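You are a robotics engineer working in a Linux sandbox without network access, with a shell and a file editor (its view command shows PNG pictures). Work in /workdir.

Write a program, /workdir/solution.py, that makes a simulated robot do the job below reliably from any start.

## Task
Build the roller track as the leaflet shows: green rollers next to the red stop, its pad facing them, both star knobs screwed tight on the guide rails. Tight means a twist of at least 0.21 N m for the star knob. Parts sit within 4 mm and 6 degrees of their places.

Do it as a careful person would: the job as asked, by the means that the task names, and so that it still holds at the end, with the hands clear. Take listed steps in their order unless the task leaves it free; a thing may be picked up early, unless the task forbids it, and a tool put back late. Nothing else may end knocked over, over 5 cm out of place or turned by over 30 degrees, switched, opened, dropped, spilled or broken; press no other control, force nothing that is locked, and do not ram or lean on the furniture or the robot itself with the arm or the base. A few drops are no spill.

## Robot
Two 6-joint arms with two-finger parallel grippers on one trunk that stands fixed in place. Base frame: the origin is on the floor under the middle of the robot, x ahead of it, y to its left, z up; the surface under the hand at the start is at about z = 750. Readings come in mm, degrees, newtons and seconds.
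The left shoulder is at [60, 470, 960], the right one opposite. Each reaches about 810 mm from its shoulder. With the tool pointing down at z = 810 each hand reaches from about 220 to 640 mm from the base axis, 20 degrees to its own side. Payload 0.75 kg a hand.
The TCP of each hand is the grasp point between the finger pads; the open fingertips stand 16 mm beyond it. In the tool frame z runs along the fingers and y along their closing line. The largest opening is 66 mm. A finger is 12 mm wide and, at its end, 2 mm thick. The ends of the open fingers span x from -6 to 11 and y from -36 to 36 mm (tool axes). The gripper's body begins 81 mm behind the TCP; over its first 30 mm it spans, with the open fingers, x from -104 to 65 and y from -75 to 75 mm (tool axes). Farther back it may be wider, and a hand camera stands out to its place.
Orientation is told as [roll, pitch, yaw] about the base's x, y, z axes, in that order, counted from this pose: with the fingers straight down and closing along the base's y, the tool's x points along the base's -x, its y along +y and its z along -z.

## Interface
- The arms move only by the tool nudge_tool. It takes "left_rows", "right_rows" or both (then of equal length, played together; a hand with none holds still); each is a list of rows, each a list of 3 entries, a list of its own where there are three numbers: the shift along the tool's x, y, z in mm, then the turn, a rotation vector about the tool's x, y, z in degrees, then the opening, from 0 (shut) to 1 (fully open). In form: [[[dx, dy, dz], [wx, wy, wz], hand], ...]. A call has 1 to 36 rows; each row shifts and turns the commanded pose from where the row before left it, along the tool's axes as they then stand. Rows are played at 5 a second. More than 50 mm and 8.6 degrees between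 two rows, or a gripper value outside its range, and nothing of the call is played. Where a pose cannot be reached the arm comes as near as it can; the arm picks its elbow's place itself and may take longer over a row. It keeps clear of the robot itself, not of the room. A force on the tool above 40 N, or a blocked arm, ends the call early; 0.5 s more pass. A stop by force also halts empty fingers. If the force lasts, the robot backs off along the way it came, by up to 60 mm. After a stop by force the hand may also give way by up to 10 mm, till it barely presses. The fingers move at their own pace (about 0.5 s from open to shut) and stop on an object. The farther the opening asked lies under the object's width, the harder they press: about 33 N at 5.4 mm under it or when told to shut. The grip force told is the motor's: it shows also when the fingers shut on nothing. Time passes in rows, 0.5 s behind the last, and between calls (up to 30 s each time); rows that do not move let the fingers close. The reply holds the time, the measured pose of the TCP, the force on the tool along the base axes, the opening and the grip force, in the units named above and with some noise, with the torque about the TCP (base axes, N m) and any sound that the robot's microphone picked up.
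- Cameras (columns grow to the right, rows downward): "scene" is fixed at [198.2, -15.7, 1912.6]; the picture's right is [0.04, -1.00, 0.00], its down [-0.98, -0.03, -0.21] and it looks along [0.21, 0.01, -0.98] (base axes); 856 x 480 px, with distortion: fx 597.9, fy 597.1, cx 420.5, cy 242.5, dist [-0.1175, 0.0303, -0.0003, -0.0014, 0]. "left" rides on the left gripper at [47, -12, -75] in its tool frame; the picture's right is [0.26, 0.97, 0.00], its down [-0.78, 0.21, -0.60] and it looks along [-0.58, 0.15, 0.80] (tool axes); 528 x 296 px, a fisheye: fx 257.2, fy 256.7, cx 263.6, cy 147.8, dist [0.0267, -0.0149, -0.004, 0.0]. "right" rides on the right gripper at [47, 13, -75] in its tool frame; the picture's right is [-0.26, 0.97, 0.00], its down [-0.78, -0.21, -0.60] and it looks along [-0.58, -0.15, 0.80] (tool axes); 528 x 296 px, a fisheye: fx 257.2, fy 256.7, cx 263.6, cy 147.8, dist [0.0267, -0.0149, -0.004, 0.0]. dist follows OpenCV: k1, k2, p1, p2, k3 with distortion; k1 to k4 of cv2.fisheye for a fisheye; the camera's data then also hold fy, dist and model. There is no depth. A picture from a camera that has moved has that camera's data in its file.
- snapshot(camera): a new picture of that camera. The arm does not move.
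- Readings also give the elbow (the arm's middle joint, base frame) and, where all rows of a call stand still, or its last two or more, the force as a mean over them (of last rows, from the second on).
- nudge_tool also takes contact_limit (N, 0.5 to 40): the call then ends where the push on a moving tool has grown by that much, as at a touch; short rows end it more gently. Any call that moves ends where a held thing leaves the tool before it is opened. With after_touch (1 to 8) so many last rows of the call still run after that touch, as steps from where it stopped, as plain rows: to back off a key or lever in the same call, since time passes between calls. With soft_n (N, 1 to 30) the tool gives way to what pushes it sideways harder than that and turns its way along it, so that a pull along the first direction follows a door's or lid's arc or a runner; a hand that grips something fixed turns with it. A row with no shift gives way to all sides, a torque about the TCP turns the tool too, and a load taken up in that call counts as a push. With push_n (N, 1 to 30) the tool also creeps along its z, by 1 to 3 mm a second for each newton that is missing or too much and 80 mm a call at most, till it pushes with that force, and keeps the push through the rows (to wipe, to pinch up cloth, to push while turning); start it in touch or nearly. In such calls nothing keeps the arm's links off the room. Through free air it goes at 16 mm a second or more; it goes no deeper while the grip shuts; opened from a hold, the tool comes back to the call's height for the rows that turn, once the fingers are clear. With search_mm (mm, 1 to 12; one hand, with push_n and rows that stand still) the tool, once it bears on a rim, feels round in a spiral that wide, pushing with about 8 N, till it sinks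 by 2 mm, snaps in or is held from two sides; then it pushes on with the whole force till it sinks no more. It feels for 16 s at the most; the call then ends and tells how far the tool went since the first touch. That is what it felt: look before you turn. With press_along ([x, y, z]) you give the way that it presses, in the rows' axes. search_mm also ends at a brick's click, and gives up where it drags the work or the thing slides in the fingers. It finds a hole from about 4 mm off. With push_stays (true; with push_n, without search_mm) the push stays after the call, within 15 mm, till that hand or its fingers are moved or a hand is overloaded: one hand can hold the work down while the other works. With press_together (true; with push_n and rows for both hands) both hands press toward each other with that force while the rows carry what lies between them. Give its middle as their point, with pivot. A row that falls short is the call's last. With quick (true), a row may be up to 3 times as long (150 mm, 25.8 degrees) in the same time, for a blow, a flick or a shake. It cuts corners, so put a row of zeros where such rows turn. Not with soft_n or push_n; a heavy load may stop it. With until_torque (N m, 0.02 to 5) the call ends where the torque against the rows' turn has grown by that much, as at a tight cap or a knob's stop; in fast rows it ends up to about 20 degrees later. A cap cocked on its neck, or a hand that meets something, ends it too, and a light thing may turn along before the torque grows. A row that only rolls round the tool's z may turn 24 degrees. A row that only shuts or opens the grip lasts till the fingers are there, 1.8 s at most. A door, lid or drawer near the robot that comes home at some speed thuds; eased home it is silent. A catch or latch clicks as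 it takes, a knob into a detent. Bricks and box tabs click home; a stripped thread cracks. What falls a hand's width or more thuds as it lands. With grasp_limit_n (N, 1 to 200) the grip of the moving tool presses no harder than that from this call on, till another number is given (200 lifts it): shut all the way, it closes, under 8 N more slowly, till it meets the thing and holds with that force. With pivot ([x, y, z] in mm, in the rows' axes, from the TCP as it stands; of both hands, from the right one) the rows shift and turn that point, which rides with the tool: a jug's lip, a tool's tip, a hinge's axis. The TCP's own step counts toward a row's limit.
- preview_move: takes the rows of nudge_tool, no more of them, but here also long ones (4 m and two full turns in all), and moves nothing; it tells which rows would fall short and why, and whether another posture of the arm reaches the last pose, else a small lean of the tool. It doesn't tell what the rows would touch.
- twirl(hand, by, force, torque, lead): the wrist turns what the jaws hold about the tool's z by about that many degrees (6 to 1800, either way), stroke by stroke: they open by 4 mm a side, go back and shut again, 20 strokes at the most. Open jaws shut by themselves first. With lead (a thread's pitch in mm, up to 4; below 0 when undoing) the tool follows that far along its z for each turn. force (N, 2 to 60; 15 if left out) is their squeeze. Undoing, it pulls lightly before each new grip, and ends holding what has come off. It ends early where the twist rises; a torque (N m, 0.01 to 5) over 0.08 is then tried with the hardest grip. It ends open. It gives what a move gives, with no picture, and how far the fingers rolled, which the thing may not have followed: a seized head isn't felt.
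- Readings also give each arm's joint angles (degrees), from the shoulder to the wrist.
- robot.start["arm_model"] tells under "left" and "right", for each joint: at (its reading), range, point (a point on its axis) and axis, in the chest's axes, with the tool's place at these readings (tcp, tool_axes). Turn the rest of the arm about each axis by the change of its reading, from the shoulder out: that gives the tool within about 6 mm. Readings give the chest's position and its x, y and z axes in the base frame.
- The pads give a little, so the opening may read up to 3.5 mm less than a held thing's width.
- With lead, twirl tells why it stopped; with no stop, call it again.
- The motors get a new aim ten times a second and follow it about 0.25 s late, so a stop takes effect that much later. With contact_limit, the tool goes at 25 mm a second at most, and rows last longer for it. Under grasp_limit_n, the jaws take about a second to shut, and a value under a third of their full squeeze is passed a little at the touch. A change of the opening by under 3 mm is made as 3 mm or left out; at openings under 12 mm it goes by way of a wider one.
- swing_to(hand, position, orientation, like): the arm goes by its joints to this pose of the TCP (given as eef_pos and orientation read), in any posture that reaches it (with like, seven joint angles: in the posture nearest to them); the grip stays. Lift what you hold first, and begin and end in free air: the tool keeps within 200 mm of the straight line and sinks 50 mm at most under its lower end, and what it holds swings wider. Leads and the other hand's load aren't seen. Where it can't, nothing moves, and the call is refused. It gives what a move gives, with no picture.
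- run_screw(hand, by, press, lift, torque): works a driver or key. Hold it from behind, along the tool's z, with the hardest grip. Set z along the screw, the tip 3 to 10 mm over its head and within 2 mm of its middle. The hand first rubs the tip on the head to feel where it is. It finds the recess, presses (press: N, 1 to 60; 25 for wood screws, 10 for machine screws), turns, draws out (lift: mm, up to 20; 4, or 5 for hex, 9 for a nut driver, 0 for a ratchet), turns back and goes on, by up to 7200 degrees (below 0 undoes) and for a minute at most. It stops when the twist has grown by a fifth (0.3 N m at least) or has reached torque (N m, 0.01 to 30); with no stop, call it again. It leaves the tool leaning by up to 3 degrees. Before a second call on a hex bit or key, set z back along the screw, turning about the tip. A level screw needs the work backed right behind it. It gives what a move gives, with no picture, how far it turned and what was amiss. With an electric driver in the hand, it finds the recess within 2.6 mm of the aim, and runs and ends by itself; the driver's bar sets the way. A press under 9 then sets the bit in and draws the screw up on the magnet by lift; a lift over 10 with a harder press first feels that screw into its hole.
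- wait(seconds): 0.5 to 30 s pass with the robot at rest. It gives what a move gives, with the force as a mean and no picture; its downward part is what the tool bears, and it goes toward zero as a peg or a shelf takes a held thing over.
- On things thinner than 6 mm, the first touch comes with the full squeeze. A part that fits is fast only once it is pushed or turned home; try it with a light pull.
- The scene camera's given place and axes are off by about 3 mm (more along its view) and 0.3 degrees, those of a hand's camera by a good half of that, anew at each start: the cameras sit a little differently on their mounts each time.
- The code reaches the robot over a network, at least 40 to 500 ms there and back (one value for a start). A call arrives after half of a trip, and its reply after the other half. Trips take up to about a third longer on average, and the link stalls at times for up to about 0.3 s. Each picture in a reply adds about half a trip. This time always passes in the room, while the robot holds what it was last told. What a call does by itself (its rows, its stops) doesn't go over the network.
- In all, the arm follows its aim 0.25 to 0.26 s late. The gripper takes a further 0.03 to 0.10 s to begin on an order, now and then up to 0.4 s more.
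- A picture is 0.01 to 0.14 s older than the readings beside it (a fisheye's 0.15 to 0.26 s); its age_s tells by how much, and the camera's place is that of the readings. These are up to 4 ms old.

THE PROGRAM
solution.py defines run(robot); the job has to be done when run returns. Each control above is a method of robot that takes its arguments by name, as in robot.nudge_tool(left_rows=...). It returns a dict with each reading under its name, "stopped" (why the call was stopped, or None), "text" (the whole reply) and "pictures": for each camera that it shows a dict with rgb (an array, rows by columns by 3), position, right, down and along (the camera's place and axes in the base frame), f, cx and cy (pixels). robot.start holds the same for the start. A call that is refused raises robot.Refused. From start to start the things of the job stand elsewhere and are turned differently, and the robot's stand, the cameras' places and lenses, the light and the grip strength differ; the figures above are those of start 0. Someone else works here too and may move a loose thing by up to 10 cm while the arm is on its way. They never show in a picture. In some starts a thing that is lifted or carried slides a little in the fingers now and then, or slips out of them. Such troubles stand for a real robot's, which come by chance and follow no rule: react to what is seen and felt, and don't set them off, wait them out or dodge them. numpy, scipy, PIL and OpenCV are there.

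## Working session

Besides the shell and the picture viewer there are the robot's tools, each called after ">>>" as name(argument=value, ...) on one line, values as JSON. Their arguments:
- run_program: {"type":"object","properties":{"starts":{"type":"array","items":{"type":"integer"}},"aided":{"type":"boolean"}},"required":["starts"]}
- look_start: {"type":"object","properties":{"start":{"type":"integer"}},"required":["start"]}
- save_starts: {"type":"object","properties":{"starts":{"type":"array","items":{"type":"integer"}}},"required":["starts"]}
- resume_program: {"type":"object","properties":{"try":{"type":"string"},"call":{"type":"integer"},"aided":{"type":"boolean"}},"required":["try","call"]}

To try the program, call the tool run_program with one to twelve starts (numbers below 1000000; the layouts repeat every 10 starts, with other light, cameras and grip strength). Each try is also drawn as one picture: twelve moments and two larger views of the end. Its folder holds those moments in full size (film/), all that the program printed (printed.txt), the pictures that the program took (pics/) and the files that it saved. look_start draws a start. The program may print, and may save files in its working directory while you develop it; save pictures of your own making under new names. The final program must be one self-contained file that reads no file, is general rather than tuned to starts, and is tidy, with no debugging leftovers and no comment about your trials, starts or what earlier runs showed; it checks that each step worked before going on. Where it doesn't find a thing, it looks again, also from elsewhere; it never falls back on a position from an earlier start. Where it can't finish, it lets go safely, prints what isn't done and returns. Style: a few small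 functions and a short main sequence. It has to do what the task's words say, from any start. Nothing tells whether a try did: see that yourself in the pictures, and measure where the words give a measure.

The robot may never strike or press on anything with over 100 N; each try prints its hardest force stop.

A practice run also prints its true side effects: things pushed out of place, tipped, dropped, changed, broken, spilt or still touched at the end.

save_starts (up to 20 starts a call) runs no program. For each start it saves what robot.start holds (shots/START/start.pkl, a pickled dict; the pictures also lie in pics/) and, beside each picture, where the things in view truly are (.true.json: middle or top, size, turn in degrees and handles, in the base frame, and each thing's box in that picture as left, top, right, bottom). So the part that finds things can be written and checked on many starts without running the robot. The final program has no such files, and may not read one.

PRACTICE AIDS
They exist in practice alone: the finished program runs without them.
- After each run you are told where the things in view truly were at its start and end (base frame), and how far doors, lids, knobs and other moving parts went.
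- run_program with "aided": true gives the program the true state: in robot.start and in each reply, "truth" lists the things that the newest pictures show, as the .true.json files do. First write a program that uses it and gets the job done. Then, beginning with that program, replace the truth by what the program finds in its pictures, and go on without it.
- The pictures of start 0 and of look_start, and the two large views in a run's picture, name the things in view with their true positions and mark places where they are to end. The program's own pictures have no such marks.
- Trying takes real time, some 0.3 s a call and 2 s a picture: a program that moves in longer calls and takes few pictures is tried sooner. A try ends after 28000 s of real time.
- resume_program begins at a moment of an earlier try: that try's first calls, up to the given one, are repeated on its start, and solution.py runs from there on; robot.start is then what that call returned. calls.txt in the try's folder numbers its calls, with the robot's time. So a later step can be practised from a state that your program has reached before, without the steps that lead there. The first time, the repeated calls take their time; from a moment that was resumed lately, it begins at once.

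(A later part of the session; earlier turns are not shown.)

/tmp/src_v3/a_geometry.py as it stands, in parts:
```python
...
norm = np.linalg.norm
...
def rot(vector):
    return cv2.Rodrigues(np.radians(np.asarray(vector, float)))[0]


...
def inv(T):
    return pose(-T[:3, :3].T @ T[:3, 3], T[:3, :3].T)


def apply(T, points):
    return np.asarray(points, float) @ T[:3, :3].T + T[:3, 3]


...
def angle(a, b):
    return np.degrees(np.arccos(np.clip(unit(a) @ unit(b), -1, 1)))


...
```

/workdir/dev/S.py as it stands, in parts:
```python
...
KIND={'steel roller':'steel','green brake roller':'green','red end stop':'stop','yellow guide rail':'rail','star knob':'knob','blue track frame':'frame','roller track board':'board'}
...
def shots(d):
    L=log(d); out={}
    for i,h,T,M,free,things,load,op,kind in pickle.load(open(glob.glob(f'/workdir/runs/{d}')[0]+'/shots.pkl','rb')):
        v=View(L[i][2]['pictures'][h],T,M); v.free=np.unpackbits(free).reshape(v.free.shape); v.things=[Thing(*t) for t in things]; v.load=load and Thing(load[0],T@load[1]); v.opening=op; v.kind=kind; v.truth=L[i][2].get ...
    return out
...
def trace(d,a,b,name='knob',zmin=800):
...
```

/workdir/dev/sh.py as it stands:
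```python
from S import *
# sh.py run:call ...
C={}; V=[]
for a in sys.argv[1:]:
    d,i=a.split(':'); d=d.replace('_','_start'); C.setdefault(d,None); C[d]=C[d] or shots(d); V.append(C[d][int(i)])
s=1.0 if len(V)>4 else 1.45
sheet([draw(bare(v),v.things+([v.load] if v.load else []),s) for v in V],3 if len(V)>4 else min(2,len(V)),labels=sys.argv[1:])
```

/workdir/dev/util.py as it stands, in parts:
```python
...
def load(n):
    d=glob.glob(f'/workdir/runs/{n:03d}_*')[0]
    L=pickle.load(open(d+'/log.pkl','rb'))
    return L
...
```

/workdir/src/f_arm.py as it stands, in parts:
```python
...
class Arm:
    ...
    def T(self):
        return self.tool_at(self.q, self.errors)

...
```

View /workdir/v/a.png

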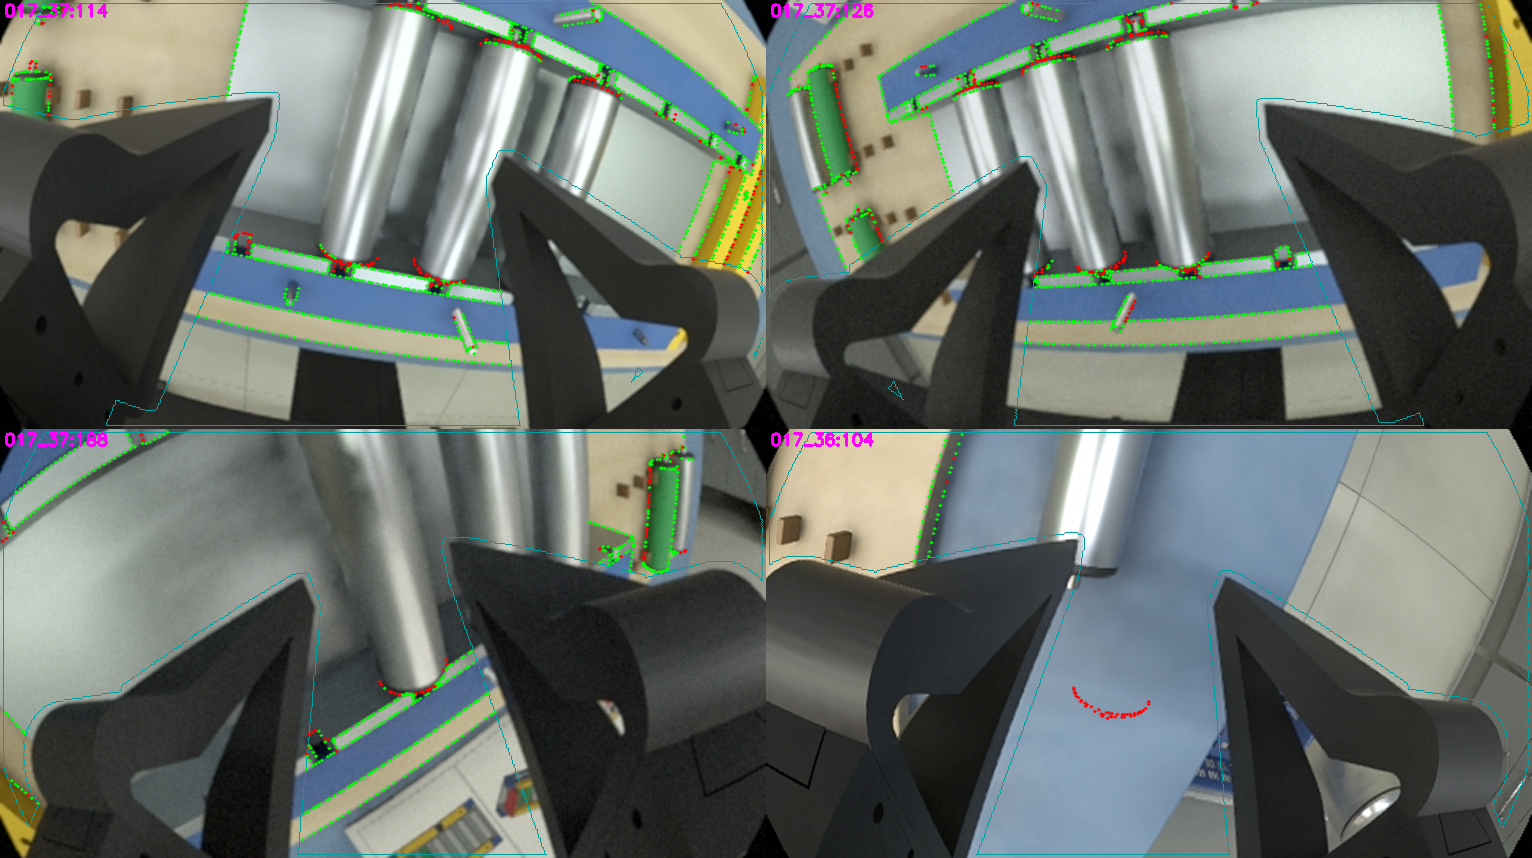

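```bash
cd /workdir/dev; python3 sh.py 017_30:477 017_31:276 017_32:523 017_55:76; cat ../src/b_shapes.py; ./nt 017_start31 262 292;  ./nt 017_start30 466 494
```

```text
# ---------------------------------------------------------------- shapes

def box(xs, ys, zs):
    return np.array(list(itertools.product(xs, ys, zs)), float)


def lathe(profile, at=(0, 0), sides=20):
    """Corners of a round solid about z, from (radius, height) pairs."""
    a = np.arange(sides) * 2 * np.pi / sides
    return np.vstack([np.c_[at[0] + r * np.cos(a), at[1] + r * np.sin(a), np.full(sides, z)] for r, z in profile])


class Shape:
    """A thing made of convex solids, each given as (colour, corners)."""

    def __init__(self, solids, step=1.0, spacing=3.0, creases=True):
        self.spacing, self.splits = spacing, []
        self.corners = np.vstack([corners for _, corners in solids])
        self.solids, self.radius = solids, norm(self.corners, axis=1).max()
        self.planes, edges, colours = [], [], []
        for colour, corners in solids:
            hull = ConvexHull(corners)
            self.planes.append(np.unique(hull.equations.round(5), axis=0))
            for face, others in enumerate(hull.neighbors):
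                for k, other in enumerate(others):
                    m, n = hull.equations[[face, other], :3]
                    if other > face and m @ n < 0.9999:
                        a, b = corners[np.delete(hull.simplices[face], k)]
                        count = max(1, round(norm(b - a) / step))
                        edges += [(a + (b - a) * (i + 0.5) / count, (b - a) / count, m, n) for i in range(count)]
                        colours += [colour] * count
            self.splits.append(len(colours))
        self.splits.pop()
        self.points, self.steps, self.side_a, self.side_b = np.transpose(edges, (1, 0, 2))
        self.colours = np.array(colours)
        self.sharp = creases & (np.sum(self.side_a * self.side_b, 1) < 0.85)
        self.range = np.where(self.colours == "mirror", 115, np.inf)
        self.rank = np.arange(len(colours)) * 0.618034 % 1
        self.exposed = self.distance(self.points + 0.8 * unit(self.side_a + self.side_b)) > 0.3
        for a, b in ((self.side_a, self.side_b), (self.side_b, self.side_a)):
            beyond = self.points + 0.7 * unit(b - a * np.sum(a * b, 1)[:, None]) - 0.3 * a
            self.exposed &= (self.distance(beyond) > -0.1) | (self.colours != "steel") | ~self.sharp

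    def distance(self, points):
        """About how far points lie outside the shape."""
        return np.min([np.max(points @ p[:, :3].T + p[:, 3], axis=-1) for p in self.planes], axis=0)

    def hides(self, eye, points, grown=-0.3):
        """Which points the shape hides from the eye."""
        hidden = np.zeros(len(points), bool)
        for p in self.planes:
            slope = (points - eye) @ p[:, :3].T + 1e-9
            t = (grown - p[:, :3] @ eye - p[:, 3]) / slope
            enter, leave = np.where(slope < 0, t, 0).max(1), np.where(slope > 0, t, 1).min(1)
            hidden |= np.maximum(enter, 0) < np.minimum(leave, 1)
        return hidden

    def edges(self, eye, spacing):
        """Edge samples seen from the eye, about spacing (radians) apart, and which of them are outline."""
        sight = self.points - eye
        a, b = np.sum(self.side_a * sight, 1) < 0, np.sum(self.side_b * sight, 1) < 0
        far = norm(sight, axis=1)
        length = norm(np.cross(self.steps, sight), axis=1) / far ** 2 * (far < self.range)
        seen = np.flatnonzero(((a != b) | (a & self.sharp)) & self.exposed & (self.rank < length / spacing))
        seen = seen[~self.hides(eye, self.points[seen])]
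        return seen, (a != b)[seen]


263 hover [-1 0.7 -0.9 0.1 0.2 0 ]
264 down [-0.1 -2.1 13.7 -0.5 -0.7 -0.1]
266 load [ 0.1 0 0 0 0.3 -0.3] 0.66 318
266 look frame [ 0.7 0.4 0 0 0 0 ] 0.73 519 arm [-0.1 0 0 ]
269 load [0 0.1 0 -0.1 -0.1 0 ] 0.60 319
269 look frame [-0.3 -0.3 0 0 0 0 ] 0.76 664 arm [ 0.1 0.2 -0.1]
270 hover [ 0.2 -0.1 0.6 0 -0.2 -0.1]
271 down [-0.4 -1.9 -0.3 0 -0.3 0 ]
276 look stop [ 1.9 -2.7 -2.4 -0.6 -7 -0.8] 0.33 265 arm [-0.1 0.1 0.1]
276 placed [0 0 0 0 0 0.]
276 SNAG the part is not plainly in its place
286 again board [-0.4 -0.3 0 0 0 -0.1] 0.97
286 again frame [-0.4 -1.8 0 0 0 -0.1] 0.74
286 confirm steel [ 1.5 1.1 1.7 -0.3 -1.2 0.1] 0.56 96
286 confirm green [ 1.1 0.1 0.5 -0.1 -1.4 0.7] 0.80 314
286 confirm green [ 0.7 1.1 1.2 0.2 0.2 -0.2] 0.77 345
286 confirm stop [ 4.5 -2.2 -1.2 -3.2 -17.7 0.3] 0.88 628
286 MARK 6
286 choose stop 5.04 1
286 leg left stop 20 [550 159 822.] [546 162 823.]
289 look stop [ 1.1 -0.3 -1.6 0.4 -1.1 0.3] 0.87 229 arm [-0.1 -0.1 -0.1]
291 look stop [-0.3 0.1 -2.1 0.1 -1 0.2] 0.79 246 arm [0 0 0.3]
466 load [-1.1 -0.3 4.6 0 3.8 -0.1] 0.26 194
466 load [-0.1 0 0.5 0 0.1 -0.3] 0.40 175
466 look frame [-0.5 0.3 0 0 0 -0.1] 0.66 433 arm [ 0.3 -0.2 0.1]
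470 hover [-0.1 0 0.1 -0.1 0.2 -0.5]
471 tap [-1 1.9 0.1 0.3 -0.1 0.1]
472 down [-0.9 2 -0.3 0.1 -0.1 0.1]
477 look knob [-0.3 1.4 -1.5 0.3 -0.1 2.8] 0.30 137 arm [ 0.1 -0.1 -0.1]
477 placed [0 0 0 0 0 0.]
477 SNAG the part is not plainly in its place
491 again board [ 1 0 0 0 0 0.] 0.73
491 again frame [-0.8 1 0 0 0 0.2] 0.79
491 MARK 11
493 look frame [0 0.4 0.1 -0.1 -0.1 -0.2] 0.78 1196 arm [0 -0.1 -0.1]
```

View /workdir/v/a.png

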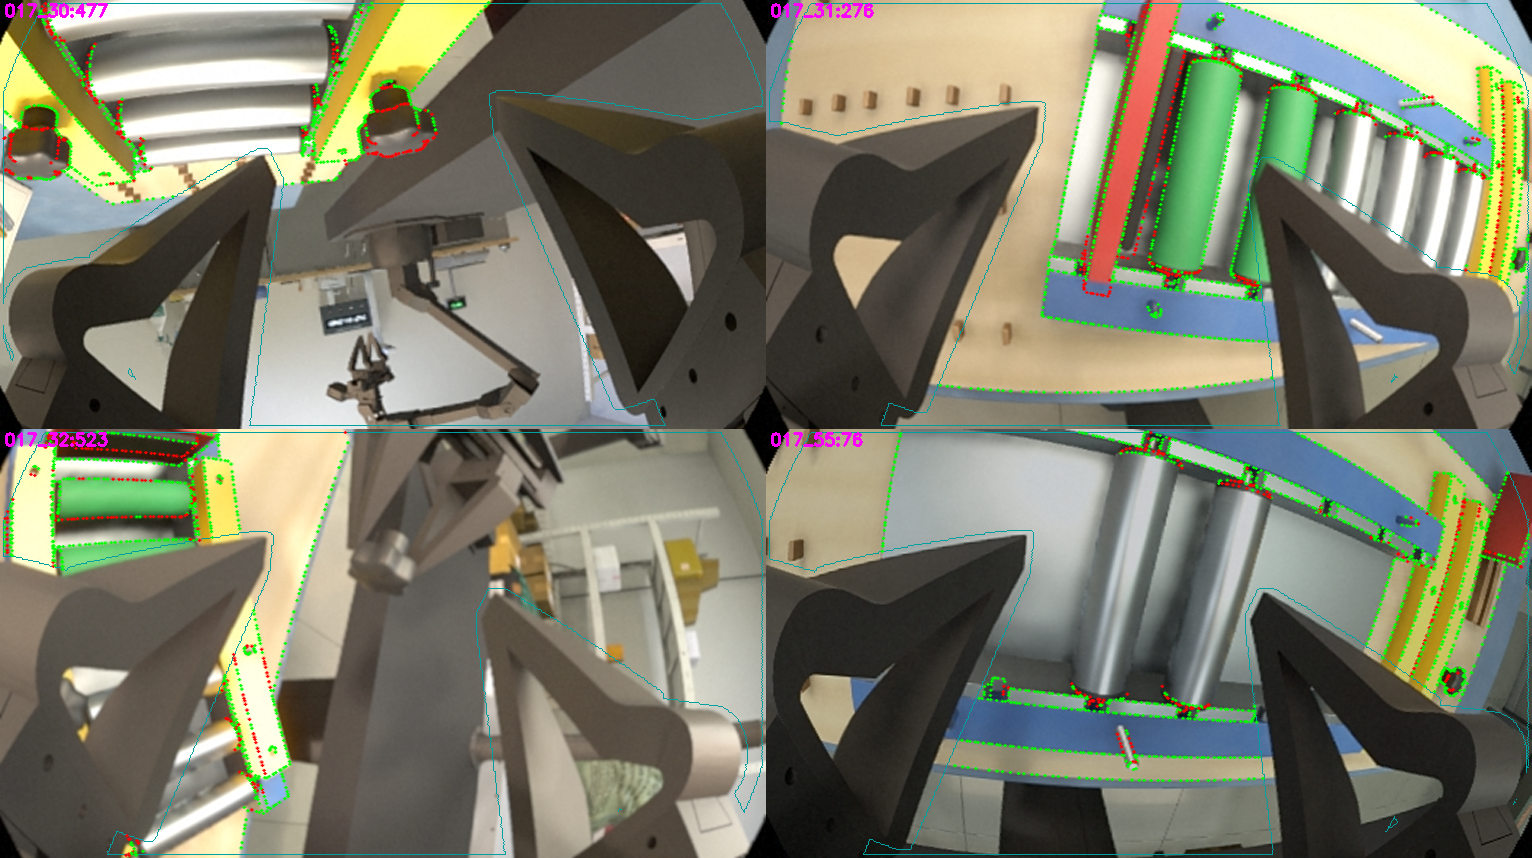

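```bash
cd /workdir/dev; ./nt 017_start37 255 285; ./py <<'E'
trace('017_start37',262,273,'green',700)
trace('017_start31',270,275,'stop',700)
E
```

```text
255 closed 28.90 30
256 MARK 4
258 load [-1.7 0.1 -0.6 0 1.4 0 ] 0.95 190
258 look frame [-0.3 -1.6 -0.1 0 0 -0.2] 0.74 283 arm [0.1 0 0.4]
261 load [-0.3 0 0.1 0 0.1 0 ] 0.96 193
261 look frame [ 0.3 -0.2 0 0 0 0 ] 0.81 67 arm [-0.2 0.2 0 ]
266 hover [ 1.7 0.2 2.7 0 -0.1 0 ]
267 down [-1.1 -3.7 8.2 -0.8 -0.2 -0.1]
268 STOPPED nudge_tool stopped in row 5 (left hand): the force on the tool passed its limit at 40 N (the readings are from after the stop); the comman
268 SNAG stopped in row 5 (left hand): the force on the tool passed its limit at 40 N (the readings are from after the stop); the commanded pose is no
271 STOPPED nudge_tool stopped in row 4 (left hand): the force on the tool passed its limit at 40 N (the readings are from after the stop); the comman
271 SNAG stopped in row 4 (left hand): the force on the tool passed its limit at 40 N (the readings are from after the stop); the commanded pose is no
283 again board [-1 -1.3 0 0 0 0 ] 0.84
283 again frame [-1.1 -0.3 0 0 0 0 ] 0.72
283 confirm steel [-0.1 0.5 2.1 0.1 0.8 1.7] 0.65 69
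283 confirm steel [-0.9 -1.3 1.1 -0.1 -1.3 -0.5] 0.57 112
283 confirm rail [-0.1 -1.1 -1 -4.4 0 0.1] 0.93 491
283 MARK 4
283 choose green 13.46 1
283 leg left green 30 [362 309 777.] [ 424 -131 805.]
283 MARK 4
285 load [-0.2 0 0.4 0 0.2 0.1] 0.95 190
285 look frame [ 0.7 -0.2 0 0 0 0.1] 0.73 305 arm [0 0 0.2]
262 l 2 [ 430.1 -124.8  847.1] F [-13  21   1] j6 -117.1 Tz -0.04 op 28.9 32 (430, -129, 834, 87, 33) (425, -20, -90)
263 l 2 [ 431.3 -127.8  854.9] F [-6 10 -3] j6 -117.3 Tz 0.02 op 28.9 33 (432, -132, 842, 86, 33) (425, -20, -90)
264 l 2 [ 429.3 -127.3  849.6] F [  9 -15  -4] j6 -118.1 Tz 0.02 op 28.9 33 (430, -131, 837, 86, 33) (425, -20, -90)
265 l 2 [ 430.1 -122.9  843.6] F [ 14 -22  -6] j6 -117.2 Tz 0.01 op 28.9 33 (430, -127, 831, 87, 32) (425, -20, -90)
266 l 2 [ 431.8 -125.7  852.4] F [-2  6 -7] j6 -117.6 Tz 0.02 op 28.9 33 (432, -130, 839, 86, 33) (425, -20, -90)
267 l 18 [ 427.  -129.8  825.7] F [-8 13 16] j6 -120.8 Tz 0.06 op 28.9 32 (425, -133, 813, 90, 33) (425, -20, -90)
268 l 6 [ 425.4 -117.4  836.2] F [-10  16   0] j6 -120.4 Tz -0.12 op 28.9 32 (425, -120, 823, 91, 29) (425, -20, -90) stops so far: 1, the hardest at 40 N stopped in row 5 (left hand): the force on the tool passed its limit at 40 N (the readings are from after the 
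269 l 3 [ 423.8 -118.8  836.8] F [-11  18  -1] j6 -120.4 Tz -0.09 op 28.9 32 (423, -121, 824, 91, 29) (425, -20, -90) stops so far: 1, the hardest at 40 N
270 r 3 [ 184.1 -469.8 1065.3] F [0 0 0] j6 -1.8 Tz -0.04 op 65.9 0 (423, -122, 824, 91, 30) (425, -20, -90) stops so far: 1, the hardest at 40 N
271 l 30 [ 422.4 -119.4  867. ] F [ 1 -2  3] j6 -119.7 Tz 0.0 op 28.9 33 (422, -122, 854, 91, 30) (425, -20, -90) stops so far: 2, the hardest at 40 N stopped in row 4 (left hand): the force on the tool passed its limit at 40 N (the readings are from after the 
272 l 3 [ 422.7 -119.1  865.7] F [ 2 -1  2] j6 -119.7 Tz -0.04 op 28.9 32 (422, -122, 853, 91, 30) (425, -20, -90) stops so far: 2, the hardest at 40 N
273 r 3 [ 184.1 -469.8 1065.3] F [0 0 0] j6 -1.8 Tz -0.03 op 65.9 0 (422, -122, 852, 91, 30) (425, -20, -90) stops so far: 2, the hardest at 40 N
270 l 2 [543.6 143.9 878.1] F [ 1 -1  3] j6 -130.5 Tz 0.19 op 19.6 32 (552, 154, 857, 81, 6) (521, 4, 81)
271 l 17 [542.6 143.9 847. ] F [-3  2  7] j6 -137.2 Tz -0.02 op 19.3 33 (551, 151, 825, 81, 16) (521, 4, 81)
272 l 2 [542.3 143.9 846.5] F [-2  2 -3] j6 -137.4 Tz 0.01 op 19.3 33 (551, 151, 825, 81, 16) (521, 4, 81)
273 l 1 [542.5 143.5 847. ] F [-4  5 -3] j6 -137.1 Tz -0.04 op 29.4 0 (551, 151, 821, 81, 20) (521, 4, 81)
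274 l 4 [520.5 149.1 884.9] F [11 -9 -6] j6 -137.1 Tz -0.2 op 29.4 0 (551, 151, 821, 81, 20) (521, 4, 81)
275 l 3 [533.1 149.1 916.1] F [ 2 -2 -7] j6 -140.8 Tz -0.13 op 66.1 0 (551, 151, 821, 81, 20) (521, 4, 81)
```

```bash
cd /workdir/dev; ./nt 017_start38 250 280 | grep -v cand; ./py <<'E'
trace('017_start38',256,265,'stop',700)
E
```

```text
251 look knob [-0.3 0.7 1.4 2.5 -3.2 -0.8] 0.76 93 arm [ 0.1 -0.2 -0.4]
253 look knob [ 0.4 -0.4 0 1.2 -0.2 -0.5] 0.69 153 arm [0 0 0.1]
257 at grasp [-0.5 0.8 0.7 0.1 -0.4 0 ]
258 closed 30.70 33
259 MARK 7
261 load [-1.5 -0.3 3.5 0 1 -0.1] 0.58 182
261 load [-4 -0.2 1.7 0 34.9 0.7] 0.63 169
261 look board [-0.6 0 0 0 0 -0.1] 0.93 61 arm [-0.1 -0.2 -0.3]
262 STOPPED nudge_tool stopped in row 13 (right hand): the force on the tool passed its limit at 40 N (the readings are from after the stop); the comm
262 SNAG stopped in row 13 (right hand): the force on the tool passed its limit at 40 N (the readings are from after the stop); the commanded pose is 
266 again board [ 0.8 -0.7 0 0 0 0 ] 0.97
266 again frame [-0.6 -2.5 0 0 0 -0.1] 0.86
266 confirm rail [ 0.4 0.1 -0.1 0.3 0.1 0 ] 0.92 159
266 confirm knob [-0.1 0.2 0 0.2 -0.1 0.2] 0.93 33
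266 MARK 7
266 leg right knob 33 [ 353 -489 764.] [ 429 -327 776.]
266 MARK 7
268 load [-0.2 0.1 -0.2 -0.4 0.7 -0.3] 0.60 95
268 load [ 2.9 0.3 0.9 -0.5 -32.9 -0.2] 0.67 91
268 look board [-0.3 0.1 0 0 0 -0.2] 0.68 12 arm [0 0.2 0.3]
275 look knob [10.2 -6.8 -3.3 0.6 0 -0.4] 0.71 27 arm [-0.4 0.2 0.3]
275 placed [10.7 -6.7 -3.4 0.6 -0.1 -0.6]
275 MARK 7
275 leg right knob 33 [ 438 -334 772.] [ 339 -146 776.]
277 look knob [-0.5 -1.8 1.7 -0.2 1.2 2.7] 0.51 109 arm [0 0.1 -0.3]
279 look knob [-1 1.2 3.2 1.2 3.9 -5.7] 0.47 173 arm [ 0.1 -0.1 -0.5]
256 r 2 [ 372.4 -503.3  789.4] F [10 -2 -7] j6 -4.4 Tz -0.06 op 42.9 0 (496, 216, 822, 87, 0) (487, 64, 87)
257 r 4 [ 359.2 -497.2  771.7] F [2 0 4] j6 -5.2 Tz 0.12 op 42.9 0 (496, 216, 822, 87, 0) (487, 64, 87)
258 r 1 [ 359.1 -496.8  771.3] F [5 0 2] j6 -5.2 Tz -0.01 op 30.7 33 (496, 216, 822, 87, 0) (487, 64, 87)
259 r 4 [ 359.  -496.8  794.4] F [ 7 -1 -7] j6 -5.0 Tz -0.07 op 30.7 32 (496, 216, 822, 87, 0) (487, 64, 87)
260 r 22 [ 408.4 -394.1  891.4] F [ 5 -1  2] j6 -129.2 Tz 0.25 op 30.7 33 (496, 216, 822, 87, 0) (487, 64, 87)
261 snapshot {'camera': 'right'}
262 r 13 [ 411.  -395.9  795.3] F [0 0 3] j6 -157.9 Tz -0.15 op 30.7 32 (496, 216, 822, 87, 0) (487, 64, 87) stops so far: 1, the hardest at 40 N stopped in row 13 (right hand): the force on the tool passed its limit at 40 N (the readings are from after th
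263 l 3 [ 168.4  531.7 1065.1] F [ 1 -1  2] j6 -1.0 Tz 0.02 op 66.0 0 (496, 216, 822, 87, 0) (487, 64, 87) stops so far: 1, the hardest at 40 N
264 r 3 [ 410.9 -395.8  795.4] F [0 0 3] j6 -157.9 Tz -0.14 op 30.7 32 (496, 216, 822, 87, 0) (487, 64, 87) stops so far: 1, the hardest at 40 N
265 r 24 [ 333.5 -469.1 1063.9] F [ 1  0 -5] j6 0.2 Tz 0.0 op 30.7 33 (496, 216, 822, 87, 0) (487, 64, 87) stops so far: 1, the hardest at 40 N
```

```bash
cd /workdir/dev; cat >> S.py <<'E'
def errs(d):
    "believed-true of held part relative to frame, in frame axes, at the last look before each placing"
    S=shots(d); ks=sorted(S); out=[]
    for i,j in zip(ks,ks[1:]):
        v=S[i]
        if v.load and v.truth and v.kind=='frame' and (not S[j].load or j-i>3):
            F=next(t for t in v.things if t.kind=='frame'); tf=[t for t in v.truth if KIND.get(t['name'])=='frame']; tp=[t for t in v.truth if KIND.get(t['name'])==v.load.kind]
            if not tf or not tp: continue
            tp=min(tp,key=lambda t:norm(t['centre']-v.load.T[:3,3])); c=apply(v.load.T,4*Y*(v.load.kind=='stop'))
            e=apply(inv(F.T),c)-41*Z-rot(-tf[0]['yaw']*Z)@np.subtract(tp['centre'],tf[0]['centre']); e2=F.T[:3,:3].T@((c-F.T[:3,3]-41*Z)-np.subtract(tp['centre'],tf[0]['centre']))
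            if norm(e2)<25: out.append((i,v.load.kind,e2,angle(v.T[:3,2],-Z)))
    return out
E
./py <<'E'
R={}
for s in (30,31,32,33,34,55,36,37,38,39):
    for i,k,e,t in errs(f'017_start{s}'): R.setdefault(k,[]).append((s,i,*e,t))
for k,a in R.items():
    a=np.array(a); print(k,len(a),'mean',a[:,2:5].mean(0),'sd',a[:,2:5].std(0),'tilts',np.percentile(a[:,5],[10,50,90,100]).round())
    for r in a[norm(a[:,2:5],axis=1)>3]: print('   ',r.round(1))
E
./nt 017_start37 440 530 | grep -v -E "cand|confirm"
```

```text
steel 48 mean [-0.2   0.6   0.51] sd [0.51 1.42 0.75] tilts [14. 31. 41. 47.]
    [30.  64.  -1.5 -3.   3.3 22.6]
    [ 37.  214.   -0.4   3.5   1.   24. ]
green 26 mean [-0.27 -0.36 -0.06] sd [0.97 1.76 0.47] tilts [21. 35. 39. 46.]
    [ 34.  205.   -4.4  -1.8  -0.   22.1]
    [ 37.  313.   -0.1  -3.   -0.3  35.4]
stop 13 mean [-0.22  0.51 -1.46] sd [0.45 1.81 1.67] tilts [ 7. 21. 36. 38.]
    [ 31.  258.   -0.4   2.2  -3.2  35.8]
    [ 31.  269.   -0.1   1.9  -3.2  35.3]
    [ 31.  304.   -0.5   2.7  -2.7  21.3]
    [ 36.  234.   -0.1  -2.1  -3.   21.3]
    [ 39.  268.   -0.2   3.9  -3.6  20.9]
rail 38 mean [-0.28  0.21  0.08] sd [0.71 1.05 0.69] tilts [ 9. 15. 20. 31.]
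knob 24 mean [0.02 0.09 0.51] sd [1.13 0.92 0.95] tilts [17. 30. 53. 64.]
    [ 32.  584.   -1.6  -2.1   1.4  40.1]
    [ 37.  481.    2.8  -2.   -0.1  64.2]
    [ 38.  492.   -0.9   1.6   3.6  45. ]
440 MARK 9
442 load [-1.5 0.3 0.8 -0.8 -2.1 2.4] 0.47 121
442 load [-1.8 0.2 -0.7 -1.2 -8.2 2.6] 0.50 123
442 look frame [ 0.3 0.9 0.2 0 0 -0.2] 0.71 899 arm [ 0.1 -0.1 -0.7]
445 load [0 -0.1 -0.4 -1.7 -2.8 2.3] 0.74 126
445 look frame [ 0.1 0 0 0 0 0 ] 0.68 697 arm [0 0.1 0.3]
449 hover [-0.2 -0.2 -0.6 0.1 0.3 -0.3]
450 tap [ 0.8 0.4 6.9 0.5 -0.1 0 ]
452 tap [ 0.8 2.5 7.3 0.8 -0.1 -0.3]
454 tap [ 0.1 -2.1 6.5 0.4 0.5 -0.5]
456 tap [ 2.5 2.7 6.7 0.6 -0.3 -0.4]
458 tap [0 0.8 6.6 0.5 -0.5 0 ]
460 tap [ 3.4 0.2 6.6 0.5 -0.6 -0.1]
462 tap [ 0.8 2.8 6.8 0.8 -0.4 0 ]
464 tap [-0.9 -0.6 6.2 0.8 0 -0.5]
466 tap [ 3.9 0.6 6.5 0.7 -0.3 -0.6]
468 tap [-0.6 1.5 6.2 0.6 0.1 -0.5]
470 tap [ 2.7 -1.5 6.1 0.5 -0.2 -0.4]
472 tap [ 1.5 3.9 6.6 0.6 -0.4 0 ]
474 tap [-3.1 -0.3 6 0.5 0.1 0.1]
476 tap [ 4.1 0.5 6.5 1 0 -0.7]
478 load [ 1.7 -0.6 -2.2 -1.9 -7.9 1.1] 0.37 136
478 load [ 2.6 -0.6 -4.5 -1.8 -22.7 0.8] 0.47 138
478 look frame [-0.1 -0.2 0.1 0 0 0.1] 0.70 823 arm [ 0 0 -0.5]
481 load [-2.5 -0.1 3.6 -2 3.8 1.4] 0.56 130
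481 load [-2.5 -0.1 3.6 -2 3.8 1.4] 0.56 130
481 look frame [ 0.5 -0.1 0 0 0 0 ] 0.70 634 arm [-0.3 0.1 0.1]
486 hover [-3.2 4.5 1.2 0.1 0.5 0.4]
487 tap [ 0.2 3.9 12.3 0.5 0.8 -0.7]
489 tap [ 7.4 -0.4 11.5 0.5 -0.3 -1.1]
491 tap [ 7 -2.6 11.3 0.5 -1 -0.8]
493 tap [ 8.6 -2.4 11.1 0.4 -0.2 -1.3]
495 tap [ 8.2 -3 11.1 0.3 -0.5 -1.3]
497 tap [ 6.4 -3.5 11.5 0.6 -0.1 -0.6]
499 tap [ 7 -3.2 10.8 0.2 -0.3 -1.3]
501 tap [ 5.9 -4 12.1 0.7 -0.4 -1.2]
503 tap [ 8.3 -3.6 10.9 0.3 0.6 -1.9]
505 tap [ 6.8 -3.3 11 0.2 0 -1.7]
507 tap [ 4.2 -3.5 11.4 0.4 0.2 -0.8]
509 STOPPED nudge_tool stopped in row 9 (right hand): the force on the tool passed its limit at 44 N (the readings are from after the stop); the comma
509 SNAG stopped in row 9 (right hand): the force on the tool passed its limit at 44 N (the readings are from after the stop); the commanded pose is n
523 again board [ 3.8 3.8 0 0 0 0.1] 0.68
523 again frame [-0.6 0.4 0 0 0 -0.2] 0.70
523 MARK 9
523 choose knob 10.26 1
523 leg right knob 30 [ 279 -508 776.] [ 442 -108 852.]
523 MARK 9
525 load [0 0.2 0.9 -1.6 0 1.5] 0.56 132
525 load [-0.4 0.3 3.5 -2 18.7 2.5] 0.57 123
525 look frame [-0.1 -0.4 0 0 0 0.1] 0.68 383 arm [0 0 0.1]
528 load [ 0.1 0.2 -0.1 -0.8 0.1 1.6] 0.84 125
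528 look frame [ 0 -0.2 0 0 0 -0.1] 0.67 699 arm [ 0 0.2 -0.4]
```

```bash
cd /workdir/dev; grep -E " tap " ../runs/017_start55/notes.txt | head -3;  ./nt 017_start55 385 432 110 | grep -v -E "cand|confirm"; for s in 30 31 32 33 34 55 36 37 38 39; do echo -n "$s: "; grep -E " (leg|slide) " ../runs/017_start$s/notes.txt | sed 's/\[ */[/g' | awk '$2=="leg"{printf "%s%s%s%s ", substr($3,1,1),substr($4,1,3),$5,($NF+0>900?"^":$NF+0<800?"_":"")} $2=="slide"{printf "SLIDE(%d,%d) ", substr($5,2),$6}'; echo; done
```

```text
322   tap [-1.7 -0.9 21.1 -0.2 0.1 -0.2]
324   tap [-1.1 -0.9 6.1 -0.1 0.1 -0.1]
349   tap [-0.3 -0.9 22.8 0.2 -0. -0.4]
385 tap [ 0.3 1.7 7 1 -0.4 -0.4]
387 tap [ 3.7 -0.2 6.8 0.6 -0.4 -0.3]
389 tap [ 0.4 3.6 7.3 0.6 -0.1 -0.2]
391 tap [0 -0.7 6.8 0.7 -0.1 0 ]
393 tap [ 3.5 3.2 7 0.9 0.2 -0.5]
395 tap [-2.2 1.9 7.1 0.7 -0.2 0 ]
397 tap [ 3.1 -0.2 6.7 0.4 -0.3 -0.2]
399 tap [ 2.2 4.7 7.2 0.9 -0.2 -0.1]
401 tap [-1.1 -0.9 6.4 0.8 -0.4 -0.3]
403 tap [ 5.6 1 6.5 0.5 -0.3 -0.2]
405 load [ 0.2 -0.2 -0.3 -1.9 -2.7 2.2] 0.64 123
405 look frame [-0.3 0.2 0 0 0 -0.1] 0.77 779 arm [ 0.1 0 0.1]
408 load [ 0.3 0.2 0.2 -0.9 4.4 1.9] 0.84 117
408 look frame [ 0.1 0.2 0 0 0 0 ] 0.78 694 arm [ 0.1 -0.2 -0.6]
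412 hover [-0.5 0 -0.6 0 0 0 ]
413 tap [ 1.3 0.7 6.7 0.9 0.1 -0.4]
415 tap [ 2 2.3 6.9 0.8 -0.4 -0.3]
417 tap [ 0.6 -1 0.8 0 0 0.1]
418 down [ 0.8 -0.9 0.7 0.2 -0.2 0 ]
423 look knob [-0.2 0.1 -0.6 -0.1 0.8 -2.9] 0.84 109 arm [ 0.1 0 -0.3]
423 placed [ 0.4 0.2 -0.8 -0.1 0.9 -3 ]
423 MARK 10
426 look frame [ 0.6 0.1 0 0 0 -0.1] 0.77 1067 arm [-0.1 -0.1 0.1]
428 look frame [-0.3 -0.2 0 0 0 0 ] 0.76 1236 arm [ 0 0 -0.1]
431 at grasp [0 0.5 0.7 0.3 -0.2 0 ]
30: lste30 lste30 lste30 lste30 lste30 lste30 lgre30 lgre30 rsto20 rkno33_ SLIDE(382,-120) rrai30 rrai30 rkno30 rkno33 SLIDE(435,-22) 
31: lste30_ rste30 lste30_ rste30 lste30 lste30 lgre30 lgre30 rsto20_ lsto20 lsto20 SLIDE(439,-120) rrai30 rrai30 rkno30 rkno30 SLIDE(532,-15) 
32: lste30 lste30 lste30 lste30 lgre30 lgre30 rgre30 rsto60^ lsto12^ rsto20 rrai30 rrai30_ lrai30 rkno33 rkno33^ lkno30 rkno33^ lkno30 rkno33^ lkno30 rkno33^ lkno30 
33: lste30_ rste30 lste30_ rste30 lste30 lste30 lgre30 lgre30 rsto20_ lsto20 SLIDE(436,-140) rrai30 rrai30 rkno30 rkno33 SLIDE(529,31) 
34: lste30 lste30 lste30 lste30 lgre30_ rgre30 lgre30_ rgre30 rsto60^ lsto20_ rsto20 SLIDE(382,-160) rrai30 rrai30 rkno33 rkno30 SLIDE(427,-19) 
55: lste30 lste30 lste30 lste30 lgre30 lgre30 lgre30 lgre30 rsto20 rsto20 SLIDE(0,0) rrai30 rrai30 rkno30 rkno30 SLIDE(435,-20) 
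36: lste30 lste30 lste30 lste30 lste30 lgre30 lgre30 rsto20 SLIDE(382,-120) rrai30 rrai30 rkno30 rkno30 SLIDE(443,28) 
37: lste30 lste30 lste30 rste30 rste30 rste30 rste30 rste30 rste30 rste30 lste30 lgre30 lgre30 lgre30 rsto20 SLIDE(382,-140) rrai30 rrai30 rkno30 rkno30 rkno30 SLIDE(432,-21) 
38: lste30 lste30 lste30 lste30 lgre30 lgre30 rsto20_ lsto20 rkno33_ rkno33_ rkno33_ SLIDE(382,-160) rrai30 rrai30 rkno30 rkno33_ rkno33 rkno33 SLIDE(434,33) 
39: lste30 lste30 lste30 lste30 lgre30 lgre30 rsto20^ lsto20 rkno30_ SLIDE(382,-60) rrai30 rrai30 rrai30 rkno33 rkno30 SLIDE(429,-24) 
```

```bash
cd /workdir/dev; ./py <<'E'
A=[]
for s in (30,31,32,33,34,55,36,37,38,39):
    L=log(f'017_start{s}'); g=set()
    for i,(n,k,r) in enumerate(L):
        for h,sd in(('left',1),('right',-1)):
            if h+'_rows' in k:
                A.append((s,i,r[h+'_joint angles'][3],norm(r[h+'_force'])))
        g|={l[:60] for l in r.get('text','').split('\n') if 'sound' in l or 'heard' in l or 'micro' in l}
    print(s,max(r.get('left_grip_force',0) for _,_,r in L),max(r.get('right_grip_force',0) for _,_,r in L),g)
A=np.array(A)
for lo,hi in((0,28),(28,32),(32,36),(36,40),(40,45),(45,50),(50,60),(60,80),(80,180)):
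    m=(A[:,2]>=lo)&(A[:,2]<hi)
    if m.any(): print(lo,m.sum(),np.percentile(A[m,3],[50,90,99,100]).round())
print(A[A[:,3]>29]); print(A[(A[:,0]==37)&(abs(A[:,1]-267)<6)])
E
```

```text
30 24.9 25.0 set()
31 33.7 33.6 set()
32 30.8 30.5 set()
33 33.8 33.8 set()
34 21.9 22.0 set()
55 29.7 29.9 set()
36 34.2 33.7 set()
37 33.7 33.7 set()
38 33.7 33.7 set()
39 26.8 26.6 set()
0 1 [25. 25. 25. 25.]
28 7 [24. 26. 27. 27.]
32 4 [16. 25. 25. 25.]
36 22 [23. 25. 27. 27.]
40 33 [22. 28. 33. 34.]
45 86 [16. 25. 30. 32.]
50 457 [10. 22. 27. 30.]
60 1336 [ 9. 18. 24. 32.]
80 3066 [ 8. 15. 25. 37.]
[[ 30.   203.    52.4   29.74]
 [ 30.   231.    49.    29.57]
 [ 30.   237.    46.9   31.69]
 [ 31.   574.    77.1   30.  ]
 [ 33.   201.    65.1   32.11]
 [ 33.   537.    75.    30.65]
 [ 33.   538.    75.3   32.16]
 [ 55.   347.    49.    30.1 ]
 [ 36.   176.    60.1   32.31]
 [ 36.   187.    56.9   30.1 ]
 [ 36.   494.    80.1   29.65]
 [ 37.   290.    43.5   32.19]
 [ 37.   291.    44.5   33.71]
 [ 37.   319.    49.8   29.15]
 [ 37.   487.    92.    37.19]
 [ 37.   489.    91.5   30.67]
 [ 37.   491.    92.    31.45]
 [ 37.   493.    91.6   32.8 ]
 [ 37.   495.    91.9   29.35]
 [ 37.   497.    91.7   32.2 ]
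 [ 37.   499.    92.1   34.08]
 [ 37.   501.    92.6   35.97]
 [ 37.   503.    91.9   36.09]
 [ 37.   505.    92.3   34.2 ]
 [ 37.   507.    92.2   34.33]]
[[ 37.   262.    44.4   24.31]
 [ 37.   263.    43.2   12.35]
 [ 37.   264.    44.    18.16]
 [ 37.   265.    44.8   27.03]
 [ 37.   266.    43.7    9.1 ]
 [ 37.   267.    39.3   21.79]
 [ 37.   268.    37.7   18.67]
 [ 37.   269.    37.6   21.01]
 [ 37.   270.   125.5    0.28]
 [ 37.   271.    36.8    3.82]
 [ 37.   272.    36.9    2.85]]
```

```bash
cd /workdir/dev; grep slide ../runs/017_start55/notes.txt; cat > taps.py <<'E'
import re,sys,glob,numpy as np
for d in sorted(glob.glob(f'/workdir/runs/{sys.argv[1]}*')):
    kind=None; cur=[]
    for l in open(d+'/notes.txt'):
        w=l.split()
        if len(w)<2: continue
        if w[1]=='leg': kind=w[3]
        if w[1]=='tap': cur.append([float(x) for x in re.findall(r'-?\d+\.\d*',l)][:3])
        elif cur and w[1] not in('load','look') :
            if kind=='knob' or len(cur)>2: print(d[-2:],w[0],kind,' '.join('(%.1f %.1f|%.0f)'%tuple(c) for c in cur))
            cur=[]
E
python3 taps.py 017
```

```text
271 slide [446.9 -22. ] [ 382. -120.] [np.float64(-124.17337588530253), np.float64(127.99699498325212)]
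544 slide [ 383. -115.9] [435. -20.5] [np.float64(-124.17337588530253), np.float64(127.99699498325212)]
30 399 knob (0.1 1.0|0)
30 472 knob (-1.0 1.9|0)
31 371 rail (1.9 2.0|33) (-1.1 -0.0|25) (-1.6 0.0|8)
31 425 knob (2.3 1.4|7) (0.1 1.0|2)
31 505 knob (0.1 -0.1|0)
32 351 knob (0.6 0.4|-0)
32 599 knob (1.4 -1.8|8) (0.3 -1.3|7) (1.4 -2.5|7) (-0.2 0.5|7) (-1.0 -1.5|8) (1.6 -2.5|8) (-1.8 0.9|2)
33 338 rail (2.0 1.3|32) (-1.9 -0.3|25) (-2.2 -0.1|9)
33 389 knob (-0.4 -0.2|0)
33 466 knob (0.0 0.4|-0)
34 426 knob (2.1 0.6|6) (-0.7 0.3|0)
34 511 knob (0.5 0.7|0)
36 350 knob (0.6 -0.1|-0)
36 426 knob (0.3 -0.1|0)
37 486 knob (0.8 0.4|7) (0.8 2.5|7) (0.1 -2.1|6) (2.5 2.7|7) (-0.0 0.8|7) (3.4 0.2|7) (0.8 2.8|7) (-0.9 -0.6|6) (3.9 0.6|6) (-0.6 1.5|6) (2.7 -1.5|6) (1.5 3.9|7) (-3.1 -0.3|6) (4.1 0.5|6)
37 509 knob (0.2 3.9|12) (7.4 -0.4|12) (7.0 -2.6|11) (8.6 -2.4|11) (8.2 -3.0|11) (6.4 -3.5|12) (7.0 -3.2|11) (5.9 -4.0|12) (8.3 -3.6|11) (6.8 -3.3|11) (4.2 -3.5|11)
37 549 knob (2.8 0.0|6) (1.2 0.8|6) (1.3 -1.1|6) (2.0 2.1|6) (-1.2 0.8|6) (1.9 -1.1|6) (1.2 2.7|6) (-0.6 -1.7|2)
37 626 knob (0.1 -0.3|0)
38 404 knob (-0.2 0.3|1)
38 501 knob (2.3 2.8|4) (1.3 4.2|3)
38 525 knob (-0.3 0.0|0)
39 406 rail (1.5 1.4|32) (-1.1 0.8|26) (0.7 0.4|13)
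39 431 knob (1.1 -0.9|1)
39 537 knob (-0.9 0.4|1)
55 412 knob (0.4 0.0|7) (1.6 3.9|8) (1.9 -0.9|7) (1.9 2.8|8) (0.3 1.7|7) (3.7 -0.2|7) (0.4 3.6|7) (-0.0 -0.7|7) (3.5 3.2|7) (-2.2 1.9|7) (3.1 -0.2|7) (2.2 4.7|7) (-1.1 -0.9|6) (5.6 1.0|6)
55 418 knob (1.3 0.7|7) (2.0 2.3|7) (0.6 -1.0|1)
55 493 knob (-0.1 0.8|2)
```

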